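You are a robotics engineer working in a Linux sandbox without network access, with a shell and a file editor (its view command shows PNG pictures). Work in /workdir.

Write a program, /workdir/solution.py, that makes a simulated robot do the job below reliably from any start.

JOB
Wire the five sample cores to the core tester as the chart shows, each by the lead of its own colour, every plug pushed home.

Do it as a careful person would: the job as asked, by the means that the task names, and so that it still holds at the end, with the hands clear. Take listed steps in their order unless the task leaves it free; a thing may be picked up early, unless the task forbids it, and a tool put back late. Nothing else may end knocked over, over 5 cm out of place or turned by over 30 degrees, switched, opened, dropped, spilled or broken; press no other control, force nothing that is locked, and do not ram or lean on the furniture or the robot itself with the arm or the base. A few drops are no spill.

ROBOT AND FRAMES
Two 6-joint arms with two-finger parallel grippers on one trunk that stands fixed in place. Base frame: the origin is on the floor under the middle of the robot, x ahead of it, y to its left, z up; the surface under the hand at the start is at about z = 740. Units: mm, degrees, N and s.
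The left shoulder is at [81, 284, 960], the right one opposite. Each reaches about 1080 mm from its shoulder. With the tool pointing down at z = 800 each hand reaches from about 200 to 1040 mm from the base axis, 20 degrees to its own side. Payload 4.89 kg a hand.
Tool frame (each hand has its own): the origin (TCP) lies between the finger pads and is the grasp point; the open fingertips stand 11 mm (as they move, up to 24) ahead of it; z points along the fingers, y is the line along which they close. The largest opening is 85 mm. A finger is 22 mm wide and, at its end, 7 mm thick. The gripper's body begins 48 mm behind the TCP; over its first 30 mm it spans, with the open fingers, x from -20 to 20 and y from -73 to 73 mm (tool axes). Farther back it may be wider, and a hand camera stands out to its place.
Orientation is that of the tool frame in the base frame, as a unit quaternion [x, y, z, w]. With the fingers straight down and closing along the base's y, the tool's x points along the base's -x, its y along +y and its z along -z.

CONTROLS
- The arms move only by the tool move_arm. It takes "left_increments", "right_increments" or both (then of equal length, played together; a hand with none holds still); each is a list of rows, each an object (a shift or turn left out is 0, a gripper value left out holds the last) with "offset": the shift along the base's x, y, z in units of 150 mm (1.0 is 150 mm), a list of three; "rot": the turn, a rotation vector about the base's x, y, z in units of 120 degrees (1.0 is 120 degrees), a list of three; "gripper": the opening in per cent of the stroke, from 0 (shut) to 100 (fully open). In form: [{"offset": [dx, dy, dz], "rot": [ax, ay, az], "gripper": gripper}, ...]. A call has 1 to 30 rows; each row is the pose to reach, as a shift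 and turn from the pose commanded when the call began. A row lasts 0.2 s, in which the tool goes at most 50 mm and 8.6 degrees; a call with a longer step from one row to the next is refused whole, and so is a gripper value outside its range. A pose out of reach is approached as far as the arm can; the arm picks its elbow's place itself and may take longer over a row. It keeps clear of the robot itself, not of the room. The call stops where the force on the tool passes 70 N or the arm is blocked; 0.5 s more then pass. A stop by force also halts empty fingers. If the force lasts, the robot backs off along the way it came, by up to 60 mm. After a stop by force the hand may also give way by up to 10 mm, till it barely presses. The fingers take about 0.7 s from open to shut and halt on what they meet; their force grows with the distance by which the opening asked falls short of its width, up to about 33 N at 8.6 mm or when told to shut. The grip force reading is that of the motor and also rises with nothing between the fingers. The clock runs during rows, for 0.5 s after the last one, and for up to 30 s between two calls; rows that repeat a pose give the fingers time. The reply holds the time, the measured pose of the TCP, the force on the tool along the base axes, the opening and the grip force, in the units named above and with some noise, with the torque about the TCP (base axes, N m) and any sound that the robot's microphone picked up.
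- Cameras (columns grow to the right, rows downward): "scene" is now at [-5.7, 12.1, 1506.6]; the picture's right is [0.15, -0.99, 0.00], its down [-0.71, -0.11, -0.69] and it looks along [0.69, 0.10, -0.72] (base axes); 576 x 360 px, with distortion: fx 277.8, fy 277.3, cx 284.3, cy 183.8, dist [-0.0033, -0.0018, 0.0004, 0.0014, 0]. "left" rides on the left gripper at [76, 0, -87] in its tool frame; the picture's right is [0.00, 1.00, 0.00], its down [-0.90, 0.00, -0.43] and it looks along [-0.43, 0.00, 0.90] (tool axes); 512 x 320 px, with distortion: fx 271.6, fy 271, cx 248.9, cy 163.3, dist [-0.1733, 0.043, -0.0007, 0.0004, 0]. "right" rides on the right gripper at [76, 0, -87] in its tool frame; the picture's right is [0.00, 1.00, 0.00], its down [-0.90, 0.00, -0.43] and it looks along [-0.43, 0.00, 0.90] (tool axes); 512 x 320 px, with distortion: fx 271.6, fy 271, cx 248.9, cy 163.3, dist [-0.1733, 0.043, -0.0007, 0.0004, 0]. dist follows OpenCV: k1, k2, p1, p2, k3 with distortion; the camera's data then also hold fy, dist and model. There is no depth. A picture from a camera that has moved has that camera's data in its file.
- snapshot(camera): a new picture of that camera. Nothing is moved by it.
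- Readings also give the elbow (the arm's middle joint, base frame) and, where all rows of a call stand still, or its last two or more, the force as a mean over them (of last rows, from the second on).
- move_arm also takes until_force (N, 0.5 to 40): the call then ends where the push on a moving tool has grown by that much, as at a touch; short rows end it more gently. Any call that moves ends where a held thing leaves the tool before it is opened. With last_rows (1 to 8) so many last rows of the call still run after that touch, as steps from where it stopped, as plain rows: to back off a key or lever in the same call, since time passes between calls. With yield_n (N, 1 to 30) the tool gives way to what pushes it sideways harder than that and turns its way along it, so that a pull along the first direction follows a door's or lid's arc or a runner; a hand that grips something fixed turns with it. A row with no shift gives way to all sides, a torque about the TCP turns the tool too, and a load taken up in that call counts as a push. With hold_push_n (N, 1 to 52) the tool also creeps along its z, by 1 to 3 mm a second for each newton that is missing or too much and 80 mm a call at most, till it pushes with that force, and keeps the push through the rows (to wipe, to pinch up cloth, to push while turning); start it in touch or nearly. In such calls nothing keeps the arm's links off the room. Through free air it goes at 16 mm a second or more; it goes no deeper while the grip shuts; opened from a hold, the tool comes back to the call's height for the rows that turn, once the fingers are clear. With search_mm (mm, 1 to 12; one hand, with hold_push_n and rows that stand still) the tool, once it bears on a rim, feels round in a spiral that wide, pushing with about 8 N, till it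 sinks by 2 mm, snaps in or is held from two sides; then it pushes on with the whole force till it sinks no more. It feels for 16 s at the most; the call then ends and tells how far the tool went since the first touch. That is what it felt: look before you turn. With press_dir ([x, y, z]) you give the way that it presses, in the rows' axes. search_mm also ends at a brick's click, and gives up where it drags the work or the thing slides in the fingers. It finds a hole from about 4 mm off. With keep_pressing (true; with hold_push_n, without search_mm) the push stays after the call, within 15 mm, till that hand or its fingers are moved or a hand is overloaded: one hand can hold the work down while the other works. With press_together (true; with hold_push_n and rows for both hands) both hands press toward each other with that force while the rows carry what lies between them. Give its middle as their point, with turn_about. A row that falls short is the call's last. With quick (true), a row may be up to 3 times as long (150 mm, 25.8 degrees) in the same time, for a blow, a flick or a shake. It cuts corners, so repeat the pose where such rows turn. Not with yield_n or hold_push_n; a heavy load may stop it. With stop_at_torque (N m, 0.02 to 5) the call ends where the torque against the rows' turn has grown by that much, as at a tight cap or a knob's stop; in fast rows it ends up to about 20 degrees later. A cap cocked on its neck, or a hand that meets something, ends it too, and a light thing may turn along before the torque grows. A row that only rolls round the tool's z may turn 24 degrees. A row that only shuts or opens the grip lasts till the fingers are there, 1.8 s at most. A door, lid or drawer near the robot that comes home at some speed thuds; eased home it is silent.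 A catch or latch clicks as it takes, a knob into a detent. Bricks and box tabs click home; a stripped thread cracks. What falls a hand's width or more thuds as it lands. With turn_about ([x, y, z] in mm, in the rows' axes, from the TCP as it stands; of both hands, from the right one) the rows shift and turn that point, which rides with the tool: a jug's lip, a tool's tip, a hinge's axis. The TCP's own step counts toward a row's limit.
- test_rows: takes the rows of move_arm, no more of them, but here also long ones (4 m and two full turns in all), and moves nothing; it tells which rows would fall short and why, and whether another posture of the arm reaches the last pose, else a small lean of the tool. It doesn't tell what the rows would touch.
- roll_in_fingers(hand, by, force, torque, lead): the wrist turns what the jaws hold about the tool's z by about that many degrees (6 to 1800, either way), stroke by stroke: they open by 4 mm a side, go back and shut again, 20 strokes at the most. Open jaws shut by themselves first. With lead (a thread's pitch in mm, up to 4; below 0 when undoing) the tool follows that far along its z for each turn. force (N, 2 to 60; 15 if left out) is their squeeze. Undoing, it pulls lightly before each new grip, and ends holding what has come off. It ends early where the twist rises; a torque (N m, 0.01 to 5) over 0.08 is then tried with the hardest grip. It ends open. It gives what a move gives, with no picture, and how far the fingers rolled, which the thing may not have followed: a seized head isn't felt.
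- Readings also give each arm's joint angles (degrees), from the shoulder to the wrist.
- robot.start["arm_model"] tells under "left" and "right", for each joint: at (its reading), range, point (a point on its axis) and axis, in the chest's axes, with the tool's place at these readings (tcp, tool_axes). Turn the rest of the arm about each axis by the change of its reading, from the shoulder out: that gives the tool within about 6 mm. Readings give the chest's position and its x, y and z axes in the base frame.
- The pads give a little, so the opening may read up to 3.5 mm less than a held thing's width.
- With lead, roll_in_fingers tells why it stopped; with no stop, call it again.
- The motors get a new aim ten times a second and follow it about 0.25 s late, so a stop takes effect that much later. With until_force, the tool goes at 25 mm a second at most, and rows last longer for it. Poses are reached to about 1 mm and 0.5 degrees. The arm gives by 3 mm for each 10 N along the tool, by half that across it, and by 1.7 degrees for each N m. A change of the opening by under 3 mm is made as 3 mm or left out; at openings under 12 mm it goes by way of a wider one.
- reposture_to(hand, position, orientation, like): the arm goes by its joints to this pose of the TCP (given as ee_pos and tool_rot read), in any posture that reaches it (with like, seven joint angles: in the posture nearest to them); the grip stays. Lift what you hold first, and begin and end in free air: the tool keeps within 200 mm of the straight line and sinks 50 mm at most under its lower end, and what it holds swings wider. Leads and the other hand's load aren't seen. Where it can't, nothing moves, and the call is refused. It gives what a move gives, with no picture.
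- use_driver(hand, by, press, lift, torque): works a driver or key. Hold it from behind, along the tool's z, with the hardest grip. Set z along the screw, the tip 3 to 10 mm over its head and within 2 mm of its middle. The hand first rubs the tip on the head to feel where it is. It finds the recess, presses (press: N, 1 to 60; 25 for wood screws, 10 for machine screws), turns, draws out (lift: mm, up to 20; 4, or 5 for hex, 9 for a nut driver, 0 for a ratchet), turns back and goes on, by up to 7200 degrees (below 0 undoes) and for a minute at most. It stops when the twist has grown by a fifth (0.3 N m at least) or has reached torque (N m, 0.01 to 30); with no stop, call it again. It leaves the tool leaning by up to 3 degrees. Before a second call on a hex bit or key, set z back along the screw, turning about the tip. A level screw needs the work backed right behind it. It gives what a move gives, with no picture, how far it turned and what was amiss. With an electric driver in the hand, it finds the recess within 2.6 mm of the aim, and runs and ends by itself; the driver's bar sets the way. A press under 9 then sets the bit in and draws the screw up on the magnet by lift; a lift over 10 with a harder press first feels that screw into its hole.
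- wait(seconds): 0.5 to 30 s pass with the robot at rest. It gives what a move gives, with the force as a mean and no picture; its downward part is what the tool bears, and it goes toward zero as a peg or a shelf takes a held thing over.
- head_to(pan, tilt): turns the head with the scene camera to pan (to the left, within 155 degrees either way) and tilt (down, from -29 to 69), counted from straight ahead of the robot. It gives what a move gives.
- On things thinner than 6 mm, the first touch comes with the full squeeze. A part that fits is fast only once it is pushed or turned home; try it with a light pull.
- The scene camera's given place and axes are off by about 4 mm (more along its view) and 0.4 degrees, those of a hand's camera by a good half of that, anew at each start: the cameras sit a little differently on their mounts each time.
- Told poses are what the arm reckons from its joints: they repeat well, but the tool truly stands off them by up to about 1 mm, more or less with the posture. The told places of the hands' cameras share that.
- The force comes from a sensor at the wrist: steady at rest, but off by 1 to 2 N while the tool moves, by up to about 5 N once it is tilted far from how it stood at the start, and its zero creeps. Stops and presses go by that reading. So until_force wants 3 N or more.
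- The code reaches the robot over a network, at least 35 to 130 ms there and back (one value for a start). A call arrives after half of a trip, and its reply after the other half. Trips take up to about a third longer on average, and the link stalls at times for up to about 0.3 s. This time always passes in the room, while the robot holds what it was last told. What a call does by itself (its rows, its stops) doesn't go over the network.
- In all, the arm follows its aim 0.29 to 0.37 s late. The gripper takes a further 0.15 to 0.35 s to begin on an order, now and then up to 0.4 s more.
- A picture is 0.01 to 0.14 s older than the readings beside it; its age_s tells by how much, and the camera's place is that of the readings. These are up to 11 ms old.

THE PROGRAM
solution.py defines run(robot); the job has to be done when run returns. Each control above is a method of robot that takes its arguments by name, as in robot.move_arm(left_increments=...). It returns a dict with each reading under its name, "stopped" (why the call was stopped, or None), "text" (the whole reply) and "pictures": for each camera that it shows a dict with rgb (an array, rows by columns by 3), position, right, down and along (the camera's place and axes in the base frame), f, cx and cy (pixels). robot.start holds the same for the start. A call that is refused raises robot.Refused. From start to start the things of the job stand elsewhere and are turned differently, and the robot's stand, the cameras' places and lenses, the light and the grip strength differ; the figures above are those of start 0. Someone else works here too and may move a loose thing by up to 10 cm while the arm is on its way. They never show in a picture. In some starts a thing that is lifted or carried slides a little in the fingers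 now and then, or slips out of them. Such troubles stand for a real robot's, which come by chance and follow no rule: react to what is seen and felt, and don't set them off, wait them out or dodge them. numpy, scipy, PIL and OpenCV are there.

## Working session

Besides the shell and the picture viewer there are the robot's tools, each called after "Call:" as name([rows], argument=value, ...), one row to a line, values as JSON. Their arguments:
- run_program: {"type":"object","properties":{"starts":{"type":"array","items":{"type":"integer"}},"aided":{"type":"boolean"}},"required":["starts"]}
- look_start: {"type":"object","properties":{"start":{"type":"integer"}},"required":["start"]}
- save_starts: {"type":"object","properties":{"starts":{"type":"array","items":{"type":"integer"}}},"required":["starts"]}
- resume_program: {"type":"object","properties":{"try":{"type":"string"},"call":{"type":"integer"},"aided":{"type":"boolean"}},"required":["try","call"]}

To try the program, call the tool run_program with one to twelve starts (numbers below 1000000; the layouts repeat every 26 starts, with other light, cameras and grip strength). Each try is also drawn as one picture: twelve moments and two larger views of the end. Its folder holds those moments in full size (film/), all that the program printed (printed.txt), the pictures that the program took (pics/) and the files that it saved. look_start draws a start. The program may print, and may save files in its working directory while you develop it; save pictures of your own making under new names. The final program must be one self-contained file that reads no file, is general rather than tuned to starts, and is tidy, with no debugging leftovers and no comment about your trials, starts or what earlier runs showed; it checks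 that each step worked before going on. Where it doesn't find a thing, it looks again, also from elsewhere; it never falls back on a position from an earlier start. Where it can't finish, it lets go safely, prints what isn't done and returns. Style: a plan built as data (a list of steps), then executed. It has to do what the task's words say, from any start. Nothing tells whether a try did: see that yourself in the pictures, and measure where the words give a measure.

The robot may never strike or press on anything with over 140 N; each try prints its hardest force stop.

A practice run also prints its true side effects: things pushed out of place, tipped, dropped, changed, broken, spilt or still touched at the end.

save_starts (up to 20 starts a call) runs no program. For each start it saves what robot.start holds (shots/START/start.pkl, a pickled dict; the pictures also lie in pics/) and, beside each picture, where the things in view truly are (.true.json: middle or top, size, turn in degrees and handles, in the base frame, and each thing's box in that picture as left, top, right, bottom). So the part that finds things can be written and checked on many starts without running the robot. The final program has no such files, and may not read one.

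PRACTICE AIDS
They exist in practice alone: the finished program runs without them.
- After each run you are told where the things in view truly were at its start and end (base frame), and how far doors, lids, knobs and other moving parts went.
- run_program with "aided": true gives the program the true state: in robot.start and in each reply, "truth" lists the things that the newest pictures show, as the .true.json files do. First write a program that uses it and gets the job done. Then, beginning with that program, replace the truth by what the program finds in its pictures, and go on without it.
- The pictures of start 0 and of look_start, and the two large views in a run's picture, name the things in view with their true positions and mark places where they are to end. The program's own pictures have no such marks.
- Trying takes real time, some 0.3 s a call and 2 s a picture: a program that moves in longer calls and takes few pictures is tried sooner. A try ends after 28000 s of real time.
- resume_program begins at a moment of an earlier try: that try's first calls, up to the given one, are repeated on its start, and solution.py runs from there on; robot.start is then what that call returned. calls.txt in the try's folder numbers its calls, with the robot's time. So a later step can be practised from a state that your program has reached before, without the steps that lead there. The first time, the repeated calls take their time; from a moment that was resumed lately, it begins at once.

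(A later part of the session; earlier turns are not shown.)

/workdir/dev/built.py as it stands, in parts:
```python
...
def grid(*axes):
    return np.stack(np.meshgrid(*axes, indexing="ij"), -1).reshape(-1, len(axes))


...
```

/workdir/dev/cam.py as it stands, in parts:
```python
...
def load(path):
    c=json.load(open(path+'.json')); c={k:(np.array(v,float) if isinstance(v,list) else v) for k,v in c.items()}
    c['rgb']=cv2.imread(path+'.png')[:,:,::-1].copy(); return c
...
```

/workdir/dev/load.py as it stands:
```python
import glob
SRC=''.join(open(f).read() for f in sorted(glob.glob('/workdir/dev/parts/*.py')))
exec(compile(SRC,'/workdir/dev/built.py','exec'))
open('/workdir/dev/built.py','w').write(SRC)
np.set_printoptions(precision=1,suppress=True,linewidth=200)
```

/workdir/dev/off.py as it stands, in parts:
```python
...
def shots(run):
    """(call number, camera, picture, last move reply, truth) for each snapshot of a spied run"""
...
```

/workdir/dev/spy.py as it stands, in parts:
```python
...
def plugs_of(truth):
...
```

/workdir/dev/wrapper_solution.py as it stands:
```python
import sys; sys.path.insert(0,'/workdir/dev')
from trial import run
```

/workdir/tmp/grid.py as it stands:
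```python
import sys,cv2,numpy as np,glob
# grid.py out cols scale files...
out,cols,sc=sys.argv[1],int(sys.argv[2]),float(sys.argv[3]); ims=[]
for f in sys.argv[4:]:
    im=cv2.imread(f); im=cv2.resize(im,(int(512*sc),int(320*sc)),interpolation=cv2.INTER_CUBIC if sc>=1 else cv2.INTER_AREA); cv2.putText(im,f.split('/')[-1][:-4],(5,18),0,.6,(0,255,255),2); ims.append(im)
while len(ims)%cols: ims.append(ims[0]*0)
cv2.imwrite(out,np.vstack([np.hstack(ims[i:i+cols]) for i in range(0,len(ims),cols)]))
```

```bash
cd /workdir; python dev/show.py runs/017_start16 84 110 | cut -c1-200; cat > tmp/push.py <<'E'
import sys,pickle,glob; sys.path.insert(0,'dev')
from load import *; from show import inhand
import collections
S=collections.defaultdict(list)
for run in sorted(glob.glob('runs/01[3-9]_*')+glob.glob('runs/02*')):
    try: L=pickle.load(open(run+'/spy.pkl','rb'))
    except: continue
    for i,e in enumerate(L):
        if e['tag']=='push_home' and e['kw'].get('hold_push_n',0)>20:
            h='left' if 'left_increments' in e['kw'] else 'right'; r=e['reply']
            if h not in e['held']: continue
            snap='heard' in r['text'] and 'snap' in r['text']
            S[e['held'][h][0],h].append(f"{e['kw']['hold_push_n']}{'+' if snap else '-'}")
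for k,v in sorted(S.items()): print(k,dict(collections.Counter(v)))
E
python tmp/push.py
```

```text
84 draw_clear | l [644. 153.2 928.8] [0 6 0] F[0 0 0] w12.7 ih[-1.7 0.4 3.5] t80 | r [644.9 -31.9 928.1] [0 6 0] F[ 1 -1 0] w12.7 ih[-1.2 -0.5 1.8] t90 
85 measure_grips | l [735. 153.4 856.4] [ 0 -12  0] F[0 0 0] w12.7 ih[-1.  0.1 3. ] t63 | r [736.2 -32.5 856.2] [ 0 -12  0] F[1 0 0] w12.7 ih[-1.2 -0.2 0.9] t73 
86 measure_grips snapshot {'camera': 'left'}
87 measure_grips snapshot {'camera': 'right'}
88 measure_grips | l [765.6 153.9 845.6] [ 0 -12  0] F[-1 0 0] w12.7 ih[-1.8 0.8 3.6] t63 | r [766. -33.3 845.9] [ 0 -12  0] F[1 0 0] w12.7 ih[-1.1 -0.2 1.2] t73 
89 measure_grips snapshot {'camera': 'left'}
90 measure_grips snapshot {'camera': 'right'}
91 line_up | l [825. 153.4 801.7] [ 0 12 0] F[0 1 1] w12.7 ih[-2.9 0.2 2.1] t87 | r [829. -32.2 804. ] [0 6 0] F[0 0 0] w12.7 ih[-1.2 -0.3 0.9] t90 
92 feel_for_socket | l [842.7 152.9 802.2] [ 0 12 0] F[-7 -1 4] w12.7 ih[-2.6 0.6 1.7] t87 
93 feel_for_socket | r [846.5 -32.7 803.7] [0 5 0] F[-4 0 2] w12.7 ih[-0.6 -0.8 1.3] t90 
94 push_home | l [847. 153.1 802.1] [ 0 12 0] F[-24  2  6] w12.7 ih[-2.8 0.4 1.8] t86 
95 push_home | l [848.3 152.9 802. ] [ 0 12 0] F[-34  4  6] w12.7 ih[-3.  0.6 2. ] t87 
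96 push_home | l [847.7 153.2 801.3] [ 0 13 0] F[-4 -1 1] w12.7 ih[-2.7 0.3 2.5] t88 
97 push_home | r [853.3 -32.7 803.6] [-1 4 0] F[-24 -4  6] w12.7 ih[-1.1 -0.7 1.5] t90  heard: snap
98 push_home | r [853. -32.9 803.2] [0 5 0] F[-3 1 1] w12.7 ih[-1.1 -0.6 1.8] t91 
99 withdraw | l [847.6 153.2 801.3] [ 0 13 0] F[-1 1 0] w22.3 | r [853. -32.9 803.2] [0 5 0] F[ 0 -1 0] w22.3 
100 withdraw | l [835.4 152.9 898.5] [ 0 13 0] F[-1 1 0] w22.3 | r [848.5 -33.3 898.3] [0 5 0] F[0 0 0] w22.3 
101 look_at_sockets | l [854.6 195.6 913.3] [0 0 0] F[-1 0 0] w85.2 | r [855.3 -74.5 913.5] [-1 0 0] F[0 0 0] w85.2 
102 inspect/look_at_sockets snapshot {'camera': 'left'}
103 inspect/look_at_sockets snapshot {'camera': 'right'}
104 hover | l [842.2 152.9 862.3] [0 6 0] F[0 1 1] w22.1 | r [ 624.9 -480.  978.4] [0 0 0] F[1 0 0] w22.1 
105 close_on | l [847.9 153.1 802.3] [0 6 0] F[0 1 1] w22.1 
106 close_on | l [847.9 153.2 802.4] [0 6 0] F[0 1 1] w12.7 
107 push_home | l [852.7 153.2 803. ] [0 5 0] F[-24  4  4] w12.7 ih[-0.2 -0.  1.1] t90  heard: snap
108 push_home | l [852.4 153.4 802.6] [0 6 0] F[-1 0 0] w12.7 ih[-0.2 -0.1 1.3] t91 
109 withdraw | l [852.4 153.3 802.7] [0 6 0] F[0 0 1] w22.3 
110 withdraw | l [846.7 153.6 899. ] [0 6 0] F[0 1 0] w22.3 
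('black', 'left') {'26+': 16, '26-': 2, '36-': 2}
('black', 'right') {'26+': 16}
('blue', 'left') {'26+': 15}
('blue', 'right') {'26+': 15}
('brown', 'left') {'26+': 15}
('brown', 'right') {'26+': 15}
('green', 'left') {'26+': 16}
('green', 'right') {'26+': 16}
('grey', 'left') {'26+': 16}
('grey', 'right') {'26+': 16}
```

```bash
cd /workdir; echo '{}' > dev/faults.json; cp -r dev/parts tmp/parts_017
```

```text
(no output)
```

Call:
run_program(starts=[54,82,111,144,171,199,227,254,281,308,335,362], aided=true)

```text
start 54: the program ran to its end; ended at 519 s after 270 calls; force stops 0; side effects: none; picture: runs/018_start54/film.png
truly, at the start (base frame, mm): grey test lead middle [631.0, 107.0, 742.0]; test plug middle [652.0, 364.0, 746.0], turned 118.0 degrees; test plug middle [609.0, -150.0, 746.0], turned -2.0 degrees; green test lead middle [672.0, 148.0, 743.0]; test plug middle [697.0, 404.0, 746.0], turned -5.0 degrees; test plug middle [645.0, -109.0, 746.0], turned 174.0 degrees; brown test lead middle [694.0, 76.0, 743.0]; test plug middle [725.0, 332.0, 746.0], turned -7.0 degrees; test plug middle [660.0, -180.0, 746.0], turned 172.0 degrees; blue test lead middle [852.0, 139.0, 742.0]; test plug middle [860.0, 396.0, 746.0], turned 121.0 degrees; test plug middle [844.0, -119.0, 746.0], turned 1.0 degrees; black test lead middle [767.0, 102.0, 743.0]; test plug middle [820.0, 355.0, 746.0], turned -12.0 degrees; test plug middle [712.0, -150.0, 746.0], turned 167.0 degrees
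truly, at the end (base frame, mm): grey test lead middle [733.0, 64.0, 762.0]; test plug middle [863.0, 161.0, 785.0], turned 82.0 degrees; test plug middle [863.0, -25.0, 785.0], turned 93.0 degrees; green test lead middle [761.0, 66.0, 771.0]; test plug middle [863.0, 245.0, 785.0], turned -87.0 degrees; test plug middle [863.0, -109.0, 785.0], turned -99.0 degrees; brown test lead middle [736.0, 169.0, 763.0]; test plug middle [863.0, 287.0, 785.0], turned -89.0 degrees; test plug middle [863.0, 59.0, 785.0], turned -92.0 degrees; blue test lead middle [778.0, 131.0, 770.0]; test plug middle [863.0, 329.0, 785.0], turned -90.0 degrees; test plug middle [863.0, -67.0, 785.0], turned -90.0 degrees; black test lead middle [735.0, 104.0, 757.0]; test plug middle [863.0, 203.0, 785.0], turned 80.0 degrees; test plug middle [863.0, 17.0, 785.0], turned -101.0 degrees
feel_for_socket: the right hand did not find the socket
All five cores are wired.

start 82: the program ran to its end; ended at 528 s after 270 calls; force stops 0; side effects: none; picture: runs/018_start82/film.png
truly, at the start (base frame, mm): grey test lead middle [632.0, 26.0, 742.0]; test plug middle [617.0, 283.0, 746.0], turned 14.0 degrees; test plug middle [648.0, -232.0, 746.0], turned 11.0 degrees; green test lead middle [662.0, 148.0, 743.0]; test plug middle [695.0, 403.0, 746.0], turned -7.0 degrees; test plug middle [627.0, -108.0, 747.0], turned 177.0 degrees; brown test lead middle [745.0, 25.0, 743.0]; test plug middle [748.0, 282.0, 746.0], turned 180.0 degrees; test plug middle [749.0, -233.0, 746.0], turned -1.0 degrees; blue test lead middle [799.0, 190.0, 742.0]; test plug middle [763.0, 445.0, 746.0], turned 20.0 degrees; test plug middle [834.0, -66.0, 746.0], turned 20.0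 degrees; black test lead middle [753.0, -22.0, 744.0]; test plug middle [828.0, 225.0, 747.0], turned 163.0 degrees; test plug middle [696.0, -273.0, 746.0], turned -13.0 degrees
truly, at the end (base frame, mm): grey test lead middle [733.0, 65.0, 761.0]; test plug middle [863.0, 161.0, 785.0], turned -65.0 degrees; test plug middle [863.0, -25.0, 785.0], turned -95.0 degrees; green test lead middle [761.0, 66.0, 771.0]; test plug middle [863.0, 245.0, 785.0], turned 21.0 degrees; test plug middle [863.0, -109.0, 785.0], turned 100.0 degrees; brown test lead middle [737.0, 168.0, 761.0]; test plug middle [863.0, 287.0, 785.0], turned -71.0 degrees; test plug middle [863.0, 59.0, 785.0], turned -148.0 degrees; blue test lead middle [780.0, 130.0, 770.0]; test plug middle [863.0, 329.0, 785.0], turned -83.0 degrees; test plug middle [863.0, -67.0, 785.0], turned 93.0 degrees; black test lead middle [736.0, 103.0, 757.0]; test plug middle [863.0, 203.0, 785.0], turned 90.0 degrees; test plug middle [863.0, 17.0, 785.0], turned 91.0 degrees
feel_for_socket: the right hand did not find the socket
All five cores are wired.

start 111: the program ran to its end; ended at 459 s after 229 calls; force stops 0; side effects: none; picture: runs/018_start111/film.png
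truly, at the start (base frame, mm): grey test lead middle [631.0, 16.0, 742.0]; test plug middle [620.0, 274.0, 746.0], turned 125.0 degrees; test plug middle [642.0, -241.0, 746.0], turned 5.0 degrees; green test lead middle [675.0, 106.0, 743.0]; test plug middle [643.0, 362.0, 746.0], turned 7.0 degrees; test plug middle [714.0, -149.0, 747.0], turned -155.0 degrees; brown test lead middle [804.0, -79.0, 743.0]; test plug middle [719.0, 164.0, 747.0], turned 12.0 degrees; test plug middle [867.0, -329.0, 746.0], turned -168.0 degrees; blue test lead middle [729.0, 26.0, 742.0]; test plug middle [774.0, 280.0, 746.0], turned 153.0 degrees; test plug middle [683.0, -228.0, 746.0], turned -4.0 degrees; black test lead middle [805.0, 65.0, 743.0]; test plug middle [857.0, 316.0, 746.0], turned -9.0 degrees; test plug middle [768.0, -187.0, 746.0], turned -175.0 degrees
truly, at the end (base frame, mm): grey test lead middle [734.0, 15.0, 760.0]; test plug middle [863.0, 111.0, 785.0], turned -73.0 degrees; test plug middle [863.0, -75.0, 785.0], turned 110.0 degrees; green test lead middle [762.0, 16.0, 768.0]; test plug middle [863.0, 195.0, 785.0], turned -81.0 degrees; test plug middle [863.0, -159.0, 785.0], turned -113.0 degrees; brown test lead middle [737.0, 117.0, 760.0]; test plug middle [863.0, 237.0, 785.0], turned -86.0 degrees; test plug middle [863.0, 9.0, 785.0], turned -103.0 degrees; blue test lead middle [778.0, 81.0, 774.0]; test plug middle [863.0, 279.0, 785.0], turned -82.0 degrees; test plug middle [863.0, -117.0, 785.0], turned -135.0 degrees; black test lead middle [734.0, 53.0, 758.0]; test plug middle [863.0, 153.0, 785.0], turned -84.0 degrees; test plug middle [863.0, -33.0, 785.0], turned -93.0 degrees
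All five cores are wired.

start 144: the program ran to its end; ended at 530 s after 311 calls; force stops 0; side effects: none; picture: runs/018_start144/film.png
truly, at the start (base frame, mm): grey test lead middle [637.0, 44.0, 742.0]; test plug middle [626.0, 301.0, 746.0], turned 125.0 degrees; test plug middle [648.0, -214.0, 746.0], turned 5.0 degrees; green test lead middle [739.0, 127.0, 743.0]; test plug middle [816.0, 371.0, 746.0], turned -13.0 degrees; test plug middle [700.0, -122.0, 746.0], turned -178.0 degrees; brown test lead middle [819.0, -77.0, 743.0]; test plug middle [779.0, 175.0, 746.0], turned -162.0 degrees; test plug middle [819.0, -334.0, 746.0], turned -3.0 degrees; blue test lead middle [748.0, 18.0, 743.0]; test plug middle [760.0, 274.0, 746.0], turned -13.0 degrees; test plug middle [732.0, -238.0, 746.0], turned 175.0 degrees; black test lead middle [855.0, 4.0, 743.0]; test plug middle [836.0, 261.0, 746.0], turned 4.0 degrees; test plug middle [873.0, -254.0, 746.0], turned -176.0 degrees
truly, at the end (base frame, mm): grey test lead middle [733.0, 13.0, 760.0]; test plug middle [863.0, 111.0, 785.0], turned -78.0 degrees; test plug middle [863.0, -75.0, 785.0], turned -99.0 degrees; green test lead middle [763.0, 16.0, 764.0]; test plug middle [863.0, 195.0, 785.0], turned -85.0 degrees; test plug middle [863.0, -159.0, 785.0], turned -91.0 degrees; brown test lead middle [738.0, 116.0, 758.0]; test plug middle [863.0, 237.0, 785.0], turned 92.0 degrees; test plug middle [863.0, 9.0, 785.0], turned 96.0 degrees; blue test lead middle [778.0, 81.0, 774.0]; test plug middle [863.0, 279.0, 785.0], turned -76.0 degrees; test plug middle [863.0, -117.0, 785.0], turned -170.0 degrees; black test lead middle [733.0, 55.0, 760.0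]; test plug middle [863.0, 153.0, 785.0], turned 84.0 degrees; test plug middle [863.0, -33.0, 785.0], turned 93.0 degrees
confirm: the black lead has moved
confirm: the blue lead has moved
pick_up: the black plug is not where it was seen
pick_up: the black plug is not where it was seen
All five cores are wired.

start 171: the program ran to its end; ended at 415 s after 218 calls; force stops 0; side effects: none; picture: runs/018_start171/film.png
truly, at the start (base frame, mm): grey test lead middle [714.0, 15.0, 743.0]; test plug middle [669.0, 266.0, 746.0], turned 177.0 degrees; test plug middle [727.0, -234.0, 746.0], turned -21.0 degrees; green test lead middle [657.0, 87.0, 743.0]; test plug middle [694.0, 333.0, 746.0], turned 4.0 degrees; test plug middle [674.0, -149.0, 746.0], turned -149.0 degrees; brown test lead middle [807.0, 15.0, 743.0]; test plug middle [837.0, 270.0, 746.0], turned -5.0 degrees; test plug middle [780.0, -240.0, 746.0], turned 173.0 degrees; blue test lead middle [779.0, 181.0, 742.0]; test plug middle [793.0, 439.0, 746.0], turned 11.0 degrees; test plug middle [766.0, -77.0, 746.0], turned 1.0 degrees; black test lead middle [806.0, 97.0, 744.0]; test plug middle [814.0, 354.0, 746.0], turned -179.0 degrees; test plug middle [818.0, -160.0, 746.0], turned 1.0 degrees
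truly, at the end (base frame, mm): grey test lead middle [733.0, 63.0, 763.0]; test plug middle [863.0, 161.0, 785.0], turned 63.0 degrees; test plug middle [863.0, -25.0, 785.0], turned 94.0 degrees; green test lead middle [762.0, 66.0, 767.0]; test plug middle [863.0, 245.0, 785.0], turned -88.0 degrees; test plug middle [863.0, -109.0, 785.0], turned -92.0 degrees; brown test lead middle [738.0, 170.0, 759.0]; test plug middle [863.0, 287.0, 785.0], turned 86.0 degrees; test plug middle [863.0, 59.0, 785.0], turned -128.0 degrees; blue test lead middle [779.0, 131.0, 772.0]; test plug middle [863.0, 329.0, 785.0], turned -80.0 degrees; test plug middle [863.0, -67.0, 785.0], turned -128.0 degrees; black test lead middle [735.0, 105.0, 757.0]; test plug middle [863.0, 203.0, 785.0], turned 89.0 degrees; test plug middle [863.0, 17.0, 785.0], turned 91.0 degrees
All five cores are wired.

start 199: the program ran to its end; ended at 376 s after 208 calls; force stops 0; side effects: ct brown lead core on the floor; ct brown lead channel on the floor; picture: runs/018_start199/film.png
truly, at the start (base frame, mm): grey test lead middle [669.0, 137.0, 743.0]; test plug middle [670.0, 391.0, 746.0], turned 5.0 degrees; test plug middle [667.0, -114.0, 746.0], turned -167.0 degrees; green test lead middle [708.0, 121.0, 743.0]; test plug middle [705.0, 379.0, 746.0], turned 1.0 degrees; test plug middle [709.0, -137.0, 746.0], turned 180.0 degrees; brown test lead middle [684.0, 12.0, 744.0]; test plug middle [635.0, 263.0, 746.0], turned 8.0 degrees; test plug middle [700.0, -244.0, 746.0], turned -178.0 degrees; blue test lead middle [821.0, 167.0, 743.0]; test plug middle [859.0, 416.0, 746.0], turned -1.0 degrees; test plug middle [821.0, -73.0, 747.0], turned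 -143.0 degrees; black test lead middle [795.0, -46.0, 743.0]; test plug middle [796.0, 201.0, 747.0], turned -148.0 degrees; test plug middle [768.0, -297.0, 747.0], turned 4.0 degrees
truly, at the end (base frame, mm): grey test lead middle [734.0, 67.0, 758.0]; test plug middle [863.0, 161.0, 785.0], turned 56.0 degrees; test plug middle [863.0, -25.0, 785.0], turned -99.0 degrees; green test lead middle [762.0, 66.0, 766.0]; test plug middle [863.0, 245.0, 785.0], turned -63.0 degrees; test plug middle [863.0, -109.0, 785.0], turned -155.0 degrees; brown test lead middle [623.0, 229.0, 3.0]; blue test lead middle [783.0, 133.0, 760.0]; test plug middle [863.0, 329.0, 785.0], turned 80.0 degrees; test plug middle [863.0, -67.0, 785.0], turned 94.0 degrees; black test lead middle [735.0, 100.0, 755.0]; test plug middle [863.0, 203.0, 785.0], turned 87.0 degrees; test plug middle [863.0, 17.0, 785.0], turned 118.0 degrees
leave_seated: a plug was not heard to snap in
confirm: the brown lead has moved
Not wired: brown.

start 227: the program ran to its end; ended at 410 s after 218 calls; force stops 0; side effects: none; picture: runs/018_start227/film.png
truly, at the start (base frame, mm): grey test lead middle [625.0, -14.0, 742.0]; test plug middle [605.0, 243.0, 746.0], turned 127.0 degrees; test plug middle [645.0, -271.0, 746.0], turned 7.0 degrees; green test lead middle [824.0, 196.0, 743.0]; test plug middle [808.0, 453.0, 746.0], turned 4.0 degrees; test plug middle [837.0, -62.0, 746.0], turned -177.0 degrees; brown test lead middle [780.0, -39.0, 743.0]; test plug middle [742.0, 216.0, 746.0], turned 9.0 degrees; test plug middle [817.0, -294.0, 746.0], turned -172.0 degrees; blue test lead middle [687.0, 23.0, 742.0]; test plug middle [645.0, 278.0, 746.0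], turned 132.0 degrees; test plug middle [728.0, -231.0, 746.0], turned 12.0 degrees; black test lead middle [806.0, 69.0, 743.0]; test plug middle [801.0, 327.0, 746.0], turned 1.0 degrees; test plug middle [808.0, -189.0, 746.0], turned -180.0 degrees
truly, at the end (base frame, mm): grey test lead middle [734.0, 14.0, 761.0]; test plug middle [863.0, 111.0, 785.0], turned 78.0 degrees; test plug middle [863.0, -75.0, 785.0], turned 107.0 degrees; green test lead middle [765.0, 15.0, 759.0]; test plug middle [863.0, 195.0, 785.0], turned -66.0 degrees; test plug middle [863.0, -159.0, 785.0], turned 93.0 degrees; brown test lead middle [737.0, 118.0, 760.0]; test plug middle [863.0, 237.0, 785.0], turned -85.0 degrees; test plug middle [863.0, 9.0, 785.0], turned -107.0 degrees; blue test lead middle [778.0, 81.0, 774.0]; test plug middle [863.0, 279.0, 785.0], turned -78.0 degrees; test plug middle [863.0, -117.0, 785.0], turned -93.0 degrees; black test lead middle [733.0, 53.0, 759.0]; test plug middle [863.0, 153.0, 785.0], turned -87.0 degrees; test plug middle [863.0, -33.0, 785.0], turned -94.0 degrees
All five cores are wired.

start 254: the program ran to its end; ended at 387 s after 197 calls; force stops 0; side effects: none; picture: runs/018_start254/film.png
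truly, at the start (base frame, mm): grey test lead middle [623.0, -100.0, 742.0]; test plug middle [637.0, 158.0, 746.0], turned 119.0 degrees; test plug middle [608.0, -357.0, 746.0], turned -1.0 degrees; green test lead middle [702.0, 56.0, 743.0]; test plug middle [703.0, 314.0, 746.0], turned 0.0 degrees; test plug middle [700.0, -202.0, 746.0], turned 179.0 degrees; brown test lead middle [825.0, -74.0, 744.0]; test plug middle [753.0, 172.0, 746.0], turned 11.0 degrees; test plug middle [869.0, -327.0, 746.0], turned -169.0 degrees; blue test lead middle [834.0, 130.0, 743.0]; test plug middle [858.0, 384.0, 746.0], turned 3.0 degrees; test plug middle [777.0, -120.0, 746.0], turned 169.0 degrees; black test lead middle [751.0, -69.0, 744.0]; test plug middle [819.0, 172.0, 746.0], turned -8.0 degrees; test plug middle [770.0, -303.0, 746.0], turned -151.0 degrees
truly, at the end (base frame, mm): grey test lead middle [733.0, -32.0, 762.0]; test plug middle [863.0, 61.0, 785.0], turned -89.0 degrees; test plug middle [863.0, -125.0, 785.0], turned -92.0 degrees; green test lead middle [761.0, -33.0, 772.0]; test plug middle [863.0, 145.0, 785.0], turned -75.0 degrees; test plug middle [863.0, -209.0, 785.0], turned 115.0 degrees; brown test lead middle [737.0, 69.0, 760.0]; test plug middle [863.0, 187.0, 785.0], turned -83.0 degrees; test plug middle [863.0, -41.0, 785.0], turned -161.0 degrees; blue test lead middle [779.0, 30.0, 772.0]; test plug middle [863.0, 229.0, 785.0], turned -86.0 degrees; test plug middle [863.0, -167.0, 785.0], turned -95.0 degrees; black test lead middle [734.0, 6.0, 758.0]; test plug middle [863.0, 103.0, 785.0], turned -70.0 degrees; test plug middle [863.0, -83.0, 785.0], turned -91.0 degrees
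All five cores are wired.

start 281: the program ran to its end; ended at 378 s after 192 calls; force stops 0; side effects: none; picture: runs/018_start281/film.png
truly, at the start (base frame, mm): grey test lead middle [624.0, 6.0, 742.0]; test plug middle [606.0, 263.0, 746.0], turned 59.0 degrees; test plug middle [641.0, -252.0, 746.0], turned 7.0 degrees; green test lead middle [649.0, 82.0, 743.0]; test plug middle [644.0, 340.0, 746.0], turned 1.0 degrees; test plug middle [651.0, -176.0, 746.0], turned -180.0 degrees; brown test lead middle [725.0, 2.0, 744.0]; test plug middle [801.0, 243.0, 750.0], turned -15.0 degrees; test plug middle [698.0, -254.0, 746.0], turned 175.0 degrees; blue test lead middle [746.0, 93.0, 743.0]; test plug middle [727.0, 351.0, 746.0], turned 3.0 degrees; test plug middle [762.0, -164.0, 746.0], turned -177.0 degrees; black test lead middle [829.0, 23.0, 743.0]; test plug middle [812.0, 280.0, 746.0], turned 4.0 degrees; test plug middle [846.0, -235.0, 746.0], turned -177.0 degrees
truly, at the end (base frame, mm): grey test lead middle [734.0, 15.0, 760.0]; test plug middle [863.0, 111.0, 785.0], turned -80.0 degrees; test plug middle [863.0, -75.0, 785.0], turned -102.0 degrees; green test lead middle [762.0, 17.0, 769.0]; test plug middle [863.0, 195.0, 785.0], turned -43.0 degrees; test plug middle [863.0, -159.0, 785.0], turned 120.0 degrees; brown test lead middle [738.0, 119.0, 759.0]; test plug middle [863.0, 237.0, 785.0], turned 74.0 degrees; test plug middle [863.0, 9.0, 785.0], turned 94.0 degrees; blue test lead middle [779.0, 81.0, 773.0]; test plug middle [863.0, 279.0, 785.0], turned 63.0 degrees; test plug middle [863.0, -117.0, 785.0], turned 99.0 degrees; black test lead middle [734.0, 53.0, 758.0]; test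 plug middle [863.0, 153.0, 785.0], turned -49.0 degrees; test plug middle [863.0, -33.0, 785.0], turned 96.0 degrees
confirm: the brown lead has moved
All five cores are wired.

start 308: the program ran to its end; ended at 520 s after 266 calls; force stops 0; side effects: none; picture: runs/018_start308/film.png
truly, at the start (base frame, mm): grey test lead middle [730.0, -64.0, 743.0]; test plug middle [648.0, 177.0, 747.0], turned 10.0 degrees; test plug middle [769.0, -316.0, 746.0], turned -178.0 degrees; green test lead middle [689.0, 113.0, 743.0]; test plug middle [676.0, 367.0, 746.0], turned 10.0 degrees; test plug middle [728.0, -132.0, 747.0], turned -144.0 degrees; brown test lead middle [732.0, -5.0, 743.0]; test plug middle [752.0, 250.0, 746.0], turned 179.0 degrees; test plug middle [696.0, -259.0, 746.0], turned -5.0 degrees; blue test lead middle [849.0, 157.0, 742.0]; test plug middle [861.0, 415.0, 746.0], turned 120.0 degrees; test plug middle [838.0, -100.0, 746.0], turned 0.0 degrees; black test lead middle [795.0, 87.0, 743.0]; test plug middle [792.0, 345.0, 746.0], turned 1.0 degrees; test plug middle [797.0, -171.0, 746.0], turned -180.0 degrees
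truly, at the end (base frame, mm): grey test lead middle [733.0, 16.0, 759.0]; test plug middle [863.0, 111.0, 785.0], turned -88.0 degrees; test plug middle [863.0, -75.0, 785.0], turned -98.0 degrees; green test lead middle [763.0, 16.0, 767.0]; test plug middle [863.0, 195.0, 785.0], turned 82.0 degrees; test plug middle [863.0, -159.0, 785.0], turned -91.0 degrees; brown test lead middle [739.0, 112.0, 759.0]; test plug middle [863.0, 237.0, 785.0], turned 93.0 degrees; test plug middle [863.0, 9.0, 785.0], turned 87.0 degrees; blue test lead middle [785.0, 81.0, 758.0]; test plug middle [863.0, 279.0, 785.0], turned 78.0 degrees; test plug middle [863.0, -117.0, 785.0], turned 96.0 degrees; black test lead middle [734.0, 54.0, 757.0]; test plug middle [863.0, 153.0, 785.0], turned -85.0 degrees; test plug middle [863.0, -33.0, 785.0], turned 110.0 degrees
confirm: the brown lead has moved
pick_up: the green plug has something in the way beside it
confirm: the brown lead has moved
leave_seated: a plug was not heard to snap in
All five cores are wired.

start 335: the program ran to its end; ended at 370 s after 197 calls; force stops 0; side effects: none; picture: runs/018_start335/film.png
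truly, at the start (base frame, mm): grey test lead middle [638.0, -23.0, 742.0]; test plug middle [613.0, 234.0, 746.0], turned 128.0 degrees; test plug middle [663.0, -280.0, 746.0], turned 8.0 degrees; green test lead middle [677.0, 8.0, 743.0]; test plug middle [649.0, 265.0, 746.0], turned 7.0 degrees; test plug middle [702.0, -248.0, 746.0], turned -175.0 degrees; brown test lead middle [728.0, -70.0, 743.0]; test plug middle [729.0, 188.0, 746.0], turned 0.0 degrees; test plug middle [726.0, -328.0, 746.0], turned 179.0 degrees; blue test lead middle [855.0, 23.0, 742.0]; test plug middle [845.0, 281.0, 746.0], turned 125.0 degrees; test plug middle [864.0, -235.0, 746.0], turned 5.0 degrees; black test lead middle [781.0, 71.0, 743.0]; test plug middle [794.0, 328.0, 746.0], turned -3.0 degrees; test plug middle [765.0, -187.0, 746.0], turned 176.0 degrees
truly, at the end (base frame, mm): grey test lead middle [733.0, 13.0, 760.0]; test plug middle [863.0, 111.0, 785.0], turned -75.0 degrees; test plug middle [863.0, -75.0, 785.0], turned 116.0 degrees; green test lead middle [761.0, 17.0, 769.0]; test plug middle [863.0, 195.0, 785.0], turned -70.0 degrees; test plug middle [863.0, -159.0, 785.0], turned -124.0 degrees; brown test lead middle [737.0, 119.0, 760.0]; test plug middle [863.0, 237.0, 785.0], turned -85.0 degrees; test plug middle [863.0, 9.0, 785.0], turned -101.0 degrees; blue test lead middle [785.0, 81.0, 758.0]; test plug middle [863.0, 279.0, 785.0], turned 69.0 degrees; test plug middle [863.0, -117.0, 785.0], turned 102.0 degrees; black test lead middle [734.0, 53.0, 758.0]; test plug middle [863.0, 153.0, 785.0], turned -63.0 degrees; test plug middle [863.0, -33.0, 785.0], turned 115.0 degrees
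All five cores are wired.

start 362: the program ran to its end; ended at 382 s after 197 calls; force stops 0; side effects: none; picture: runs/018_start362/film.png
truly, at the start (base frame, mm): grey test lead middle [667.0, -95.0, 743.0]; test plug middle [616.0, 158.0, 746.0], turned 4.0 degrees; test plug middle [729.0, -345.0, 746.0], turned -169.0 degrees; green test lead middle [689.0, 14.0, 743.0]; test plug middle [704.0, 270.0, 746.0], turned -4.0 degrees; test plug middle [664.0, -242.0, 746.0], turned 179.0 degrees; brown test lead middle [738.0, 36.0, 743.0]; test plug middle [747.0, 294.0, 746.0], turned -2.0 degrees; test plug middle [727.0, -222.0, 746.0], turned 177.0 degrees; blue test lead middle [781.0, 80.0, 742.0]; test plug middle [783.0, 338.0, 746.0], turned 122.0 degrees; test plug middle [779.0, -178.0, 746.0], turned 2.0 degrees; black test lead middle [831.0, 26.0, 743.0]; test plug middle [834.0, 284.0, 746.0], turned 0.0 degrees; test plug middle [826.0, -232.0, 746.0], turned 179.0 degrees
truly, at the end (base frame, mm): grey test lead middle [733.0, 13.0, 761.0]; test plug middle [863.0, 111.0, 785.0], turned -87.0 degrees; test plug middle [863.0, -75.0, 785.0], turned -93.0 degrees; green test lead middle [761.0, 17.0, 770.0]; test plug middle [863.0, 195.0, 785.0], turned 6.0 degrees; test plug middle [863.0, -159.0, 785.0], turned -129.0 degrees; brown test lead middle [737.0, 118.0, 762.0]; test plug middle [863.0, 237.0, 785.0], turned -85.0 degrees; test plug middle [863.0, 9.0, 785.0], turned -118.0 degrees; blue test lead middle [780.0, 81.0, 770.0]; test plug middle [863.0, 279.0, 785.0], turned 26.0 degrees; test plug middle [863.0, -117.0, 785.0], turned 100.0 degrees; black test lead middle [734.0, 54.0, 757.0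]; test plug middle [863.0, 153.0, 785.0], turned 83.0 degrees; test plug middle [863.0, -33.0, 785.0], turned 105.0 degrees
All five cores are wired.
```

```bash
cd /workdir; python dev/summ.py runs/018_* | grep -v 'doubts {}' | cut -c1-170; cut -c1-200 runs/018_start199/trace.txt | grep -v 'line_up\|feel_for\|push_home\|grips'
```

```text
== runs/018_start111 t=459 calls 229 drags 2 | All five cores are wired.
== runs/018_start144 t=530 calls 311 drags 1 | All five cores are wired.
   #136 t=207 pick_up {'left': ('black', ar SETBACK the black plug is not where it was seen
   #162 t=243 pick_up {'left': ('black', ar SETBACK the black plug is not where it was seen
   stop 195 drag_to stopped in row 2 (right hand): the force on the tool changed by as muc
== runs/018_start171 t=415 calls 218 drags 1 | All five cores are wired.
== runs/018_start199 t=376 calls 208 drags 0 | Not wired: brown.
   #55 t=91 leave_seated SETBACK a plug was not heard to snap in
       doubts {('black', 'left'): 5.0}
   lineup 48 left black [-1.8  0.6  0.8] 95
   slide 52 push_home left black [ 5.7  0.1 -1.6  0.2]
== runs/018_start227 t=410 calls 218 drags 1 | All five cores are wired.
== runs/018_start254 t=387 calls 197 drags 0 | All five cores are wired.
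== runs/018_start281 t=378 calls 192 drags 0 | All five cores are wired.
== runs/018_start308 t=520 calls 266 drags 2 | All five cores are wired.
   #133 t=252 pick_up {'left': ('green', ar SETBACK the green plug has something in the way beside it
   #250 t=490 leave_seated SETBACK a plug was not heard to snap in
       doubts {('brown', 'right'): 3.5}
   slide 191 measure_grips right green [-0.1  0.1  0.2  4.2]
   slide 249 push_home right brown [ 9.4  0.1 -1.3 -1.2]
== runs/018_start335 t=370 calls 197 drags 0 | All five cores are wired.
   slide 155 push_home left grey [ 2.7  0.1 -1.2  2. ]
== runs/018_start362 t=382 calls 197 drags 0 | All five cores are wired.
   lineup 185 left green [-1.2  2.   0.4] 90
== runs/018_start54 t=518 calls 270 drags 1 | All five cores are wired.
   #97 t=161 feel_for_socket right SETBACK the right hand did not find the socket
   lineup 96 right blue [-1.1  0.5  2. ] 96
   stop 98 feel_for_socket stopped in row 13 (right hand): the force on the tool changed by as mu
   stop 102 feel_for_socket stopped in row 6 (right hand): the force on the tool changed by as muc
   stop 104 feel_for_socket stopped in row 10 (right hand): the force on the tool changed by as mu
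   stop 106 feel_for_socket stopped in row 9 (right hand): the force on the tool changed by as muc
   stop 108 feel_for_socket stopped in row 9 (right hand): the force on the tool changed by as muc
   stop 110 feel_for_socket stopped in row 10 (right hand): the force on the tool changed by as mu
   stop 112 feel_for_socket stopped in row 9 (right hand): the force on the tool changed by as muc
== runs/018_start82 t=528 calls 270 drags 1 | All five cores are wired.
   #163 t=307 feel_for_socket right SETBACK the right hand did not find the socket
   lineup 162 right green [1.6 0.1 2.3] 97
   stop 164 feel_for_socket stopped in row 12 (right hand): the force on the tool changed by as mu
   stop 166 feel_for_socket stopped in row 9 (right hand): the force on the tool changed by as muc
   stop 168 feel_for_socket stopped in row 9 (right hand): the force on the tool changed by as muc
   stop 170 feel_for_socket stopped in row 11 (right hand): the force on the tool changed by as mu
   stop 172 feel_for_socket stopped in row 10 (right hand): the force on the tool changed by as mu
   stop 174 feel_for_socket stopped in row 9 (right hand): the force on the tool changed by as muc
   stop 176 feel_for_socket stopped in row 9 (right hand): the force on the tool changed by as muc
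   stop 178 feel_for_socket stopped in row 11 (right hand): the force on the tool changed by as mu
key 669
#0 t=0 measure_boxes
#23 t=18 survey_bench
    {'brown': [([700, -245], 0.98), ([634, 263], 0.88)], 'black': [([767, -297], 0.92), ([794, 201], 0.9)], 'grey': [([667, -116], 0.88), ([669, 393], 0.86)], 'blue': [([822, -75], 0.99), ([858, 418],
#29 t=24 confirm 
#29 t=24 pick_up {'left': ('black', array([794., 201.]), 107), 'right': ('black', array([ 767., -297.]), -88)}
#38 t=43 lift 40
#39 t=45 draw_clear
#55 t=91 leave_seated
   SETBACK a plug was not heard to snap in
#57 t=95 let_go
#57 t=95 inspect
    doubts {('black', 'left'): 5.0}
#60 t=97 count_extra_push black left
#60 t=97 take_seated black left 5.0
#65 t=110 leave_seated
#67 t=114 survey_bench
    {'brown': [([701, -246], 0.98), ([635, 265], 0.87)], 'grey': [([670, 393], 0.91), ([668, -116], 0.9)], 'blue': [([695, -15], 0.99), ([860, 418], 0.93)], 'green': [([709, -137], 0.99), ([705, 380],
#73 t=121 confirm 
#73 t=121 pick_up {'left': ('blue', array([860., 418.]), 69), 'right': ('blue', array([695., -15.]), -68)}
#87 t=147 lift 40
#88 t=148 draw_clear
#103 t=194 leave_seated
#105 t=198 confirm 
    {'brown': [([701, -246], 0.98), ([634, 265], 0.87)], 'grey': [([668, -116], 0.89), ([670, 393], 0.89)], 'green': [([709, -137], 0.99), ([705, 381], 0.93)]}
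#111 t=203 pick_up {'left': ('grey', array([670., 393.]), 94), 'right': ('grey', array([ 668., -116.]), -76)}
#120 t=221 lift 40
#121 t=222 draw_clear
#136 t=264 leave_seated
#138 t=269 confirm 
    {'green': [([710, -136], 0.99), ([705, 381], 0.92)]}
   SETBACK the brown lead has moved
#159 t=292 let_go
#159 t=292 confirm 
#159 t=292 pick_up {'left': ('green', array([705., 381.]), 90), 'right': ('green', array([ 710., -136.]), -85)}
#168 t=309 lift 40
#169 t=310 draw_clear
#184 t=351 leave_seated
#186 t=356 survey_bench
    {}
#207 t=373 park
```

```bash
cd /workdir; python - <<'E'
import sys,pickle; sys.path.insert(0,'dev')
from spy import plugs_of; from off import shots
L=pickle.load(open('runs/018_start199/spy.pkl','rb'))
for e in L:
    if 118<e['n']<141 and e['name']!='snapshot': print(e['n'],e['tag'],e['reply']['left_ee_pos'],e['reply']['right_ee_pos'],[(t[1].tolist()) for t in plugs_of(e['reply'].get('truth')) if t[0]=='brown'],[l for l in e['reply']['text'].splitlines() if l.startswith('heard')])
P=[s['path'] for s in shots('runs/018_start199') if s['n'] in (110,111,124,125)]
import subprocess; subprocess.run(['python','tmp/grid.py','tmp/g.png','2','1.3']+P)
E
python dev/show.py runs/018_start54 88 113 | cut -c1-190;  python dev/show.py runs/018_start82 152 168 | cut -c1-190
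```

```text
119 pick_up/close_on [672.1, 381.6, 765.0] [666.2, -105.2, 765.0] [[636.0, 265.0, 747.0], [702.0, -245.0, 747.0]] []
120 pick_up/close_on [672.1, 381.6, 765.0] [666.2, -105.2, 765.2] [[636.0, 265.0, 747.0], [702.0, -245.0, 747.0]] []
121 lift [672.9, 373.4, 804.6] [663.5, -97.6, 804.5] [[636.0, 265.0, 747.0], [702.0, -245.0, 747.0]] []
122 draw_clear [590.5, 377.3, 820.1] [591.1, -99.9, 820.5] [[616.0, 265.0, 747.0], [689.0, -242.0, 747.0]] []
123 draw_clear [643.2, 160.6, 928.7] [643.4, -25.3, 928.6] [[591.0, 252.0, 747.0], [678.0, -241.0, 747.0]] []
124 measure_grips [736.2, 161.1, 855.5] [736.2, -24.9, 856.0] [[585.0, 237.0, 746.0], [685.0, -240.0, 747.0]] []
127 measure_grips [765.4, 161.0, 845.8] [765.4, -25.5, 845.2] [[550.0, 122.0, 226.0], [556.0, 37.0, 732.0]] []
130 line_up [828.5, 160.8, 804.1] [828.3, -24.9, 804.3] [[582.0, 243.0, 7.0], [444.0, 130.0, 7.0]] ['heard: thud']
131 feel_for_socket [846.0, 160.9, 803.5] [828.3, -24.9, 804.5] [[582.0, 243.0, 7.0], [444.0, 130.0, 7.0]] []
132 feel_for_socket [846.0, 160.9, 803.4] [846.8, -24.8, 803.8] [[582.0, 243.0, 7.0], [444.0, 130.0, 7.0]] []
133 push_home [853.4, 160.6, 803.6] [847.0, -24.9, 803.7] [[582.0, 243.0, 7.0], [444.0, 130.0, 7.0]] ['heard: snap']
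134 push_home [853.1, 160.7, 803.2] [847.0, -24.8, 803.8] [[582.0, 243.0, 7.0], [444.0, 130.0, 7.0]] []
135 push_home [853.1, 160.7, 803.2] [854.3, -24.8, 804.2] [[582.0, 243.0, 7.0], [444.0, 130.0, 7.0]] ['heard: snap']
136 push_home [853.1, 160.7, 803.2] [854.0, -24.9, 803.8] [[582.0, 243.0, 7.0], [444.0, 130.0, 7.0]] []
137 leave_seated/let_go/withdraw [853.1, 160.7, 803.2] [854.0, -24.8, 803.9] [[582.0, 243.0, 7.0], [444.0, 130.0, 7.0]] []
138 leave_seated/let_go/withdraw [847.9, 159.7, 897.8] [849.0, -24.9, 899.0] [[582.0, 243.0, 7.0], [444.0, 130.0, 7.0]] []
139 confirm/survey_bench [852.4, 340.7, 948.3] [852.2, -120.1, 949.1] [[582.0, 243.0, 7.0], [444.0, 130.0, 7.0]] []
88 draw_clear | l [589.7 370.1 821.8] [90 6 0] F[ 0 -1 0] w12.8 ih[ 4.9 -0.2 1. ] t90 | r [ 590.3 -107.7 821.3] [-90  6  0] F[ 1 -1 0] w12.8 ih[-1.4 1.2 2.6] t90 
89 draw_clear | l [645.2 329.5 930.3] [0 6 0] F[ 1 0 -1] w12.8 ih[ 5.8 -0.3 1.5] t90 | r [643.3 -66.7 929.9] [0 7 0] F[-1 0 0] w12.8 ih[-0.1 1.2 1.9] t91 
90 measure_grips | l [737.1 328.2 856.8] [ 0 -12  0] F[-1 0 -1] w12.8 ih[ 4.8 -0.1 1.5] t72 | r [736.1 -66.5 857.2] [ 0 -12  0] F[0 0 2] w12.8 ih[-1.  0.9 1.7] t75 
91 measure_grips snapshot {'camera': 'left'}
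92 measure_grips snapshot {'camera': 'right'}
93 measure_grips | l [767.2 329.6 847.5] [ 0 -12  0] F[-1 0 0] w12.8 ih[ 4.9 -0.5 0.8] t72 | r [765.7 -66.6 847. ] [ 0 -12  0] F[0 0 0] w12.8 ih[-0.7 1.2 2. ] t75 
94 measure_grips snapshot {'camera': 'left'}
95 measure_grips snapshot {'camera': 'right'}
96 line_up | l [824. 329.2 805.6] [0 6 0] F[0 0 0] w12.8 ih[-0.3 -0.  1.2] t90 | r [828.4 -67.1 804.9] [0 6 0] F[-1 0 1] w12.8 ih[-1.1 0.5 2. ] t96 
97 feel_for_socket | l [841.7 329.2 805.4] [0 6 0] F[-6 0 3] w12.8 ih[-0. -0.1 1.4] t90 
98 feel_for_socket | r [839.2 -66.2 804.8] [0 6 0] F[-2 0 1] w12.8 ih[-0.9 0.7 2.1] t96 stopped in row 13 (right hand): the force on the tool changed by as much as was 
99 feel_for_socket | r [833.6 -66.6 804.4] [0 7 0] F[0 1 1] w12.8 ih[0.2 1.1 0.7] t96 
100 feel_for_socket | r [843.9 -67.2 802.7] [0 6 0] F[-12 -1  1] w12.8 ih[0.1 0.8 1.6] t95 
101 feel_for_socket | r [836.6 -66.7 808.8] [0 7 0] F[-1 0 0] w12.8 ih[0.1 1.2 1.3] t96 
102 feel_for_socket | r [839.1 -66.5 807.3] [0 6 0] F[-2 0 1] w12.8 ih[-0.2 1.  0.9] t96 stopped in row 6 (right hand): the force on the tool changed by as much as was a
103 feel_for_socket | r [833.8 -66.8 801.8] [0 7 0] F[-1 0 1] w12.8 ih[-0.  0.3 1.3] t96 
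104 feel_for_socket | r [843.5 -67.1 802.5] [0 6 0] F[-1 1 1] w12.8 ih[0.5 0.7 1.7] t96 stopped in row 10 (right hand): the force on the tool changed by as much as was 
105 feel_for_socket | r [833.6 -64. 803.6] [0 6 0] F[-1 1 1] w12.8 ih[0.2 0.5 1.6] t96 
106 feel_for_socket | r [839.1 -64.5 803.6] [0 6 0] F[-3 0 0] w12.8 ih[-0.1 1.  1.7] t96 stopped in row 9 (right hand): the force on the tool changed by as much as was a
107 feel_for_socket | r [833.4 -69.2 804.4] [0 7 0] F[-1 1 1] w12.8 ih[0.3 0.5 0.7] t96 
108 feel_for_socket | r [839. -69.3 803.8] [0 6 0] F[-2 0 0] w12.8 ih[-0.2 0.9 1.4] t96 stopped in row 9 (right hand): the force on the tool changed by as much as was a
109 feel_for_socket | r [833.5 -66.4 809.9] [0 7 0] F[-2 0 0] w12.8 ih[0.3 0.8 1.3] t96 
110 feel_for_socket | r [839.2 -66.3 809.5] [0 6 0] F[-4 0 2] w12.8 ih[-0.2 0.8 0.8] t95 stopped in row 10 (right hand): the force on the tool changed by as much as was 
111 feel_for_socket | r [833. -67. 799.3] [0 7 0] F[-1 0 2] w12.8 ih[-0.2 0.4 0.8] t96 
112 feel_for_socket | r [839.1 -67. 799. ] [0 6 0] F[-2 0 1] w12.8 ih[-0.2 0.5 1.2] t96 stopped in row 9 (right hand): the force on the tool changed by as much as was a
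113 back_off | l [812.5 328.9 805.1] [0 6 0] F[ 0 -1 0] w12.8 ih[-0.8 0.3 1.7] t90 | r [809.4 -67.2 798.5] [0 7 0] F[0 1 1] w12.8 ih[0.3 0.7 1.6] t96 
152 close_on | r [601.4 -93.5 765.3] [-99  6  0] F[1 0 2] w12.7 
153 lift | l [693.9 385.8 806.1] [82 6 0] F[0 1 0] w12.7 ih[-1.4 0.4 1.1] t90 | r [602.4 -85.3 805. ] [-99  6  0] F[-1 -1 1] w12.7 ih[1.2 0.2 0.6] t94 
154 draw_clear | l [590.5 388.5 820.8] [90 6 0] F[0 0 0] w12.7 ih[-1.2 0.7 0.4] t90 | r [591.2 -87.9 819.9] [-90  6  0] F[0 0 1] w12.7 ih[0.4 0.5 0.7] t94 
155 draw_clear | l [643.8 244.5 929.8] [0 6 0] F[0 1 0] w12.7 ih[-1.6 0.6 0.3] t91 | r [ 643. -107.8 929.1] [0 6 0] F[ 0 -1 1] w12.7 ih[0.3 0.5 1.6] t93 
156 measure_grips | l [736.2 245.1 856.8] [ 0 -12  0] F[1 0 0] w12.7 ih[-1.4 0.2 0.2] t73 | r [ 734.4 -107.6 856.3] [ 0 -12  0] F[ 0 -1 2] w12.7 ih[0.3 0.4 0.8] t76 
157 measure_grips snapshot {'camera': 'left'}
158 measure_grips snapshot {'camera': 'right'}
159 measure_grips | l [766.1 244.5 846.6] [ 0 -12  0] F[0 1 0] w12.7 ih[-2.3 0.6 0.2] t73 | r [ 764.8 -107.9 845.1] [ 0 -12  0] F[0 0 2] w12.7 ih[0.8 0.7 1.2] t76 
160 measure_grips snapshot {'camera': 'left'}
161 measure_grips snapshot {'camera': 'right'}
162 line_up | l [828.6 244.9 805.1] [0 6 0] F[0 0 0] w12.7 ih[-2.3 0.3 0.1] t91 | r [ 827.6 -108.5 804.3] [0 6 0] F[0 1 1] w12.7 ih[1.6 0.1 2.3] t97 
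163 feel_for_socket | l [847. 244.5 804.4] [0 5 0] F[-3 -1 0] w12.7 ih[-2.6 0.7 0.8] t91 
164 feel_for_socket | r [ 837.4 -108.3 804.1] [-1 6 0] F[0 0 1] w12.7 ih[1. 0.2 1.6] t97 stopped in row 12 (right hand): the force on the tool changed by as much as was 
165 feel_for_socket | r [ 831.5 -107.9 805. ] [0 6 0] F[0 0 1] w12.7 ih[-0.2 0.7 2.5] t97 
166 feel_for_socket | r [ 837.4 -108.2 804.9] [0 6 0] F[-2 0 1] w12.7 ih[0. 1. 2.7] t97 stopped in row 9 (right hand): the force on the tool changed by as much as was a
167 feel_for_socket | r [ 832.1 -108.6 806.9] [0 6 0] F[-1 0 1] w12.7 ih[0.2 0.3 2.6] t97 
168 feel_for_socket | r [ 837.4 -108.3 807.9] [0 6 0] F[-2 0 1] w12.7 ih[0. 1. 2.7] t97 stopped in row 9 (right hand): the force on the tool changed by as much as was a[ WARN:0@0.009] global loadsave.cpp:275 findDecoder imread_('runs/018_start199/pics/134_left'): can't open/read file: check file path/integrity
Traceback (most recent call last):
  File "/workdir/tmp/grid.py", line 5, in <module>
    im=cv2.imread(f); im=cv2.resize(im,(int(512*sc),int(320*sc)),interpolation=cv2.INTER_CUBIC if sc>=1 else cv2.INTER_AREA); cv2.putText(im,f.split('/')[-1][:-4],(5,18),0,.6,(0,255,255),2); ims.append(im)
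                         ~~~~~~~~~~^^^^^^^^^^^^^^^^^^^^^^^^^^^^^^^^^^^^^^^^^^^^^^^^^^^^^^^^^^^^^^^^^^^^^^^^^^^^^^^^^^^^^^^^^
cv2.error: OpenCV(4.12.0) /io/opencv/modules/imgproc/src/resize.cpp:4208: error: (-215:Assertion failed) !ssize.empty() in function 'resize'
```

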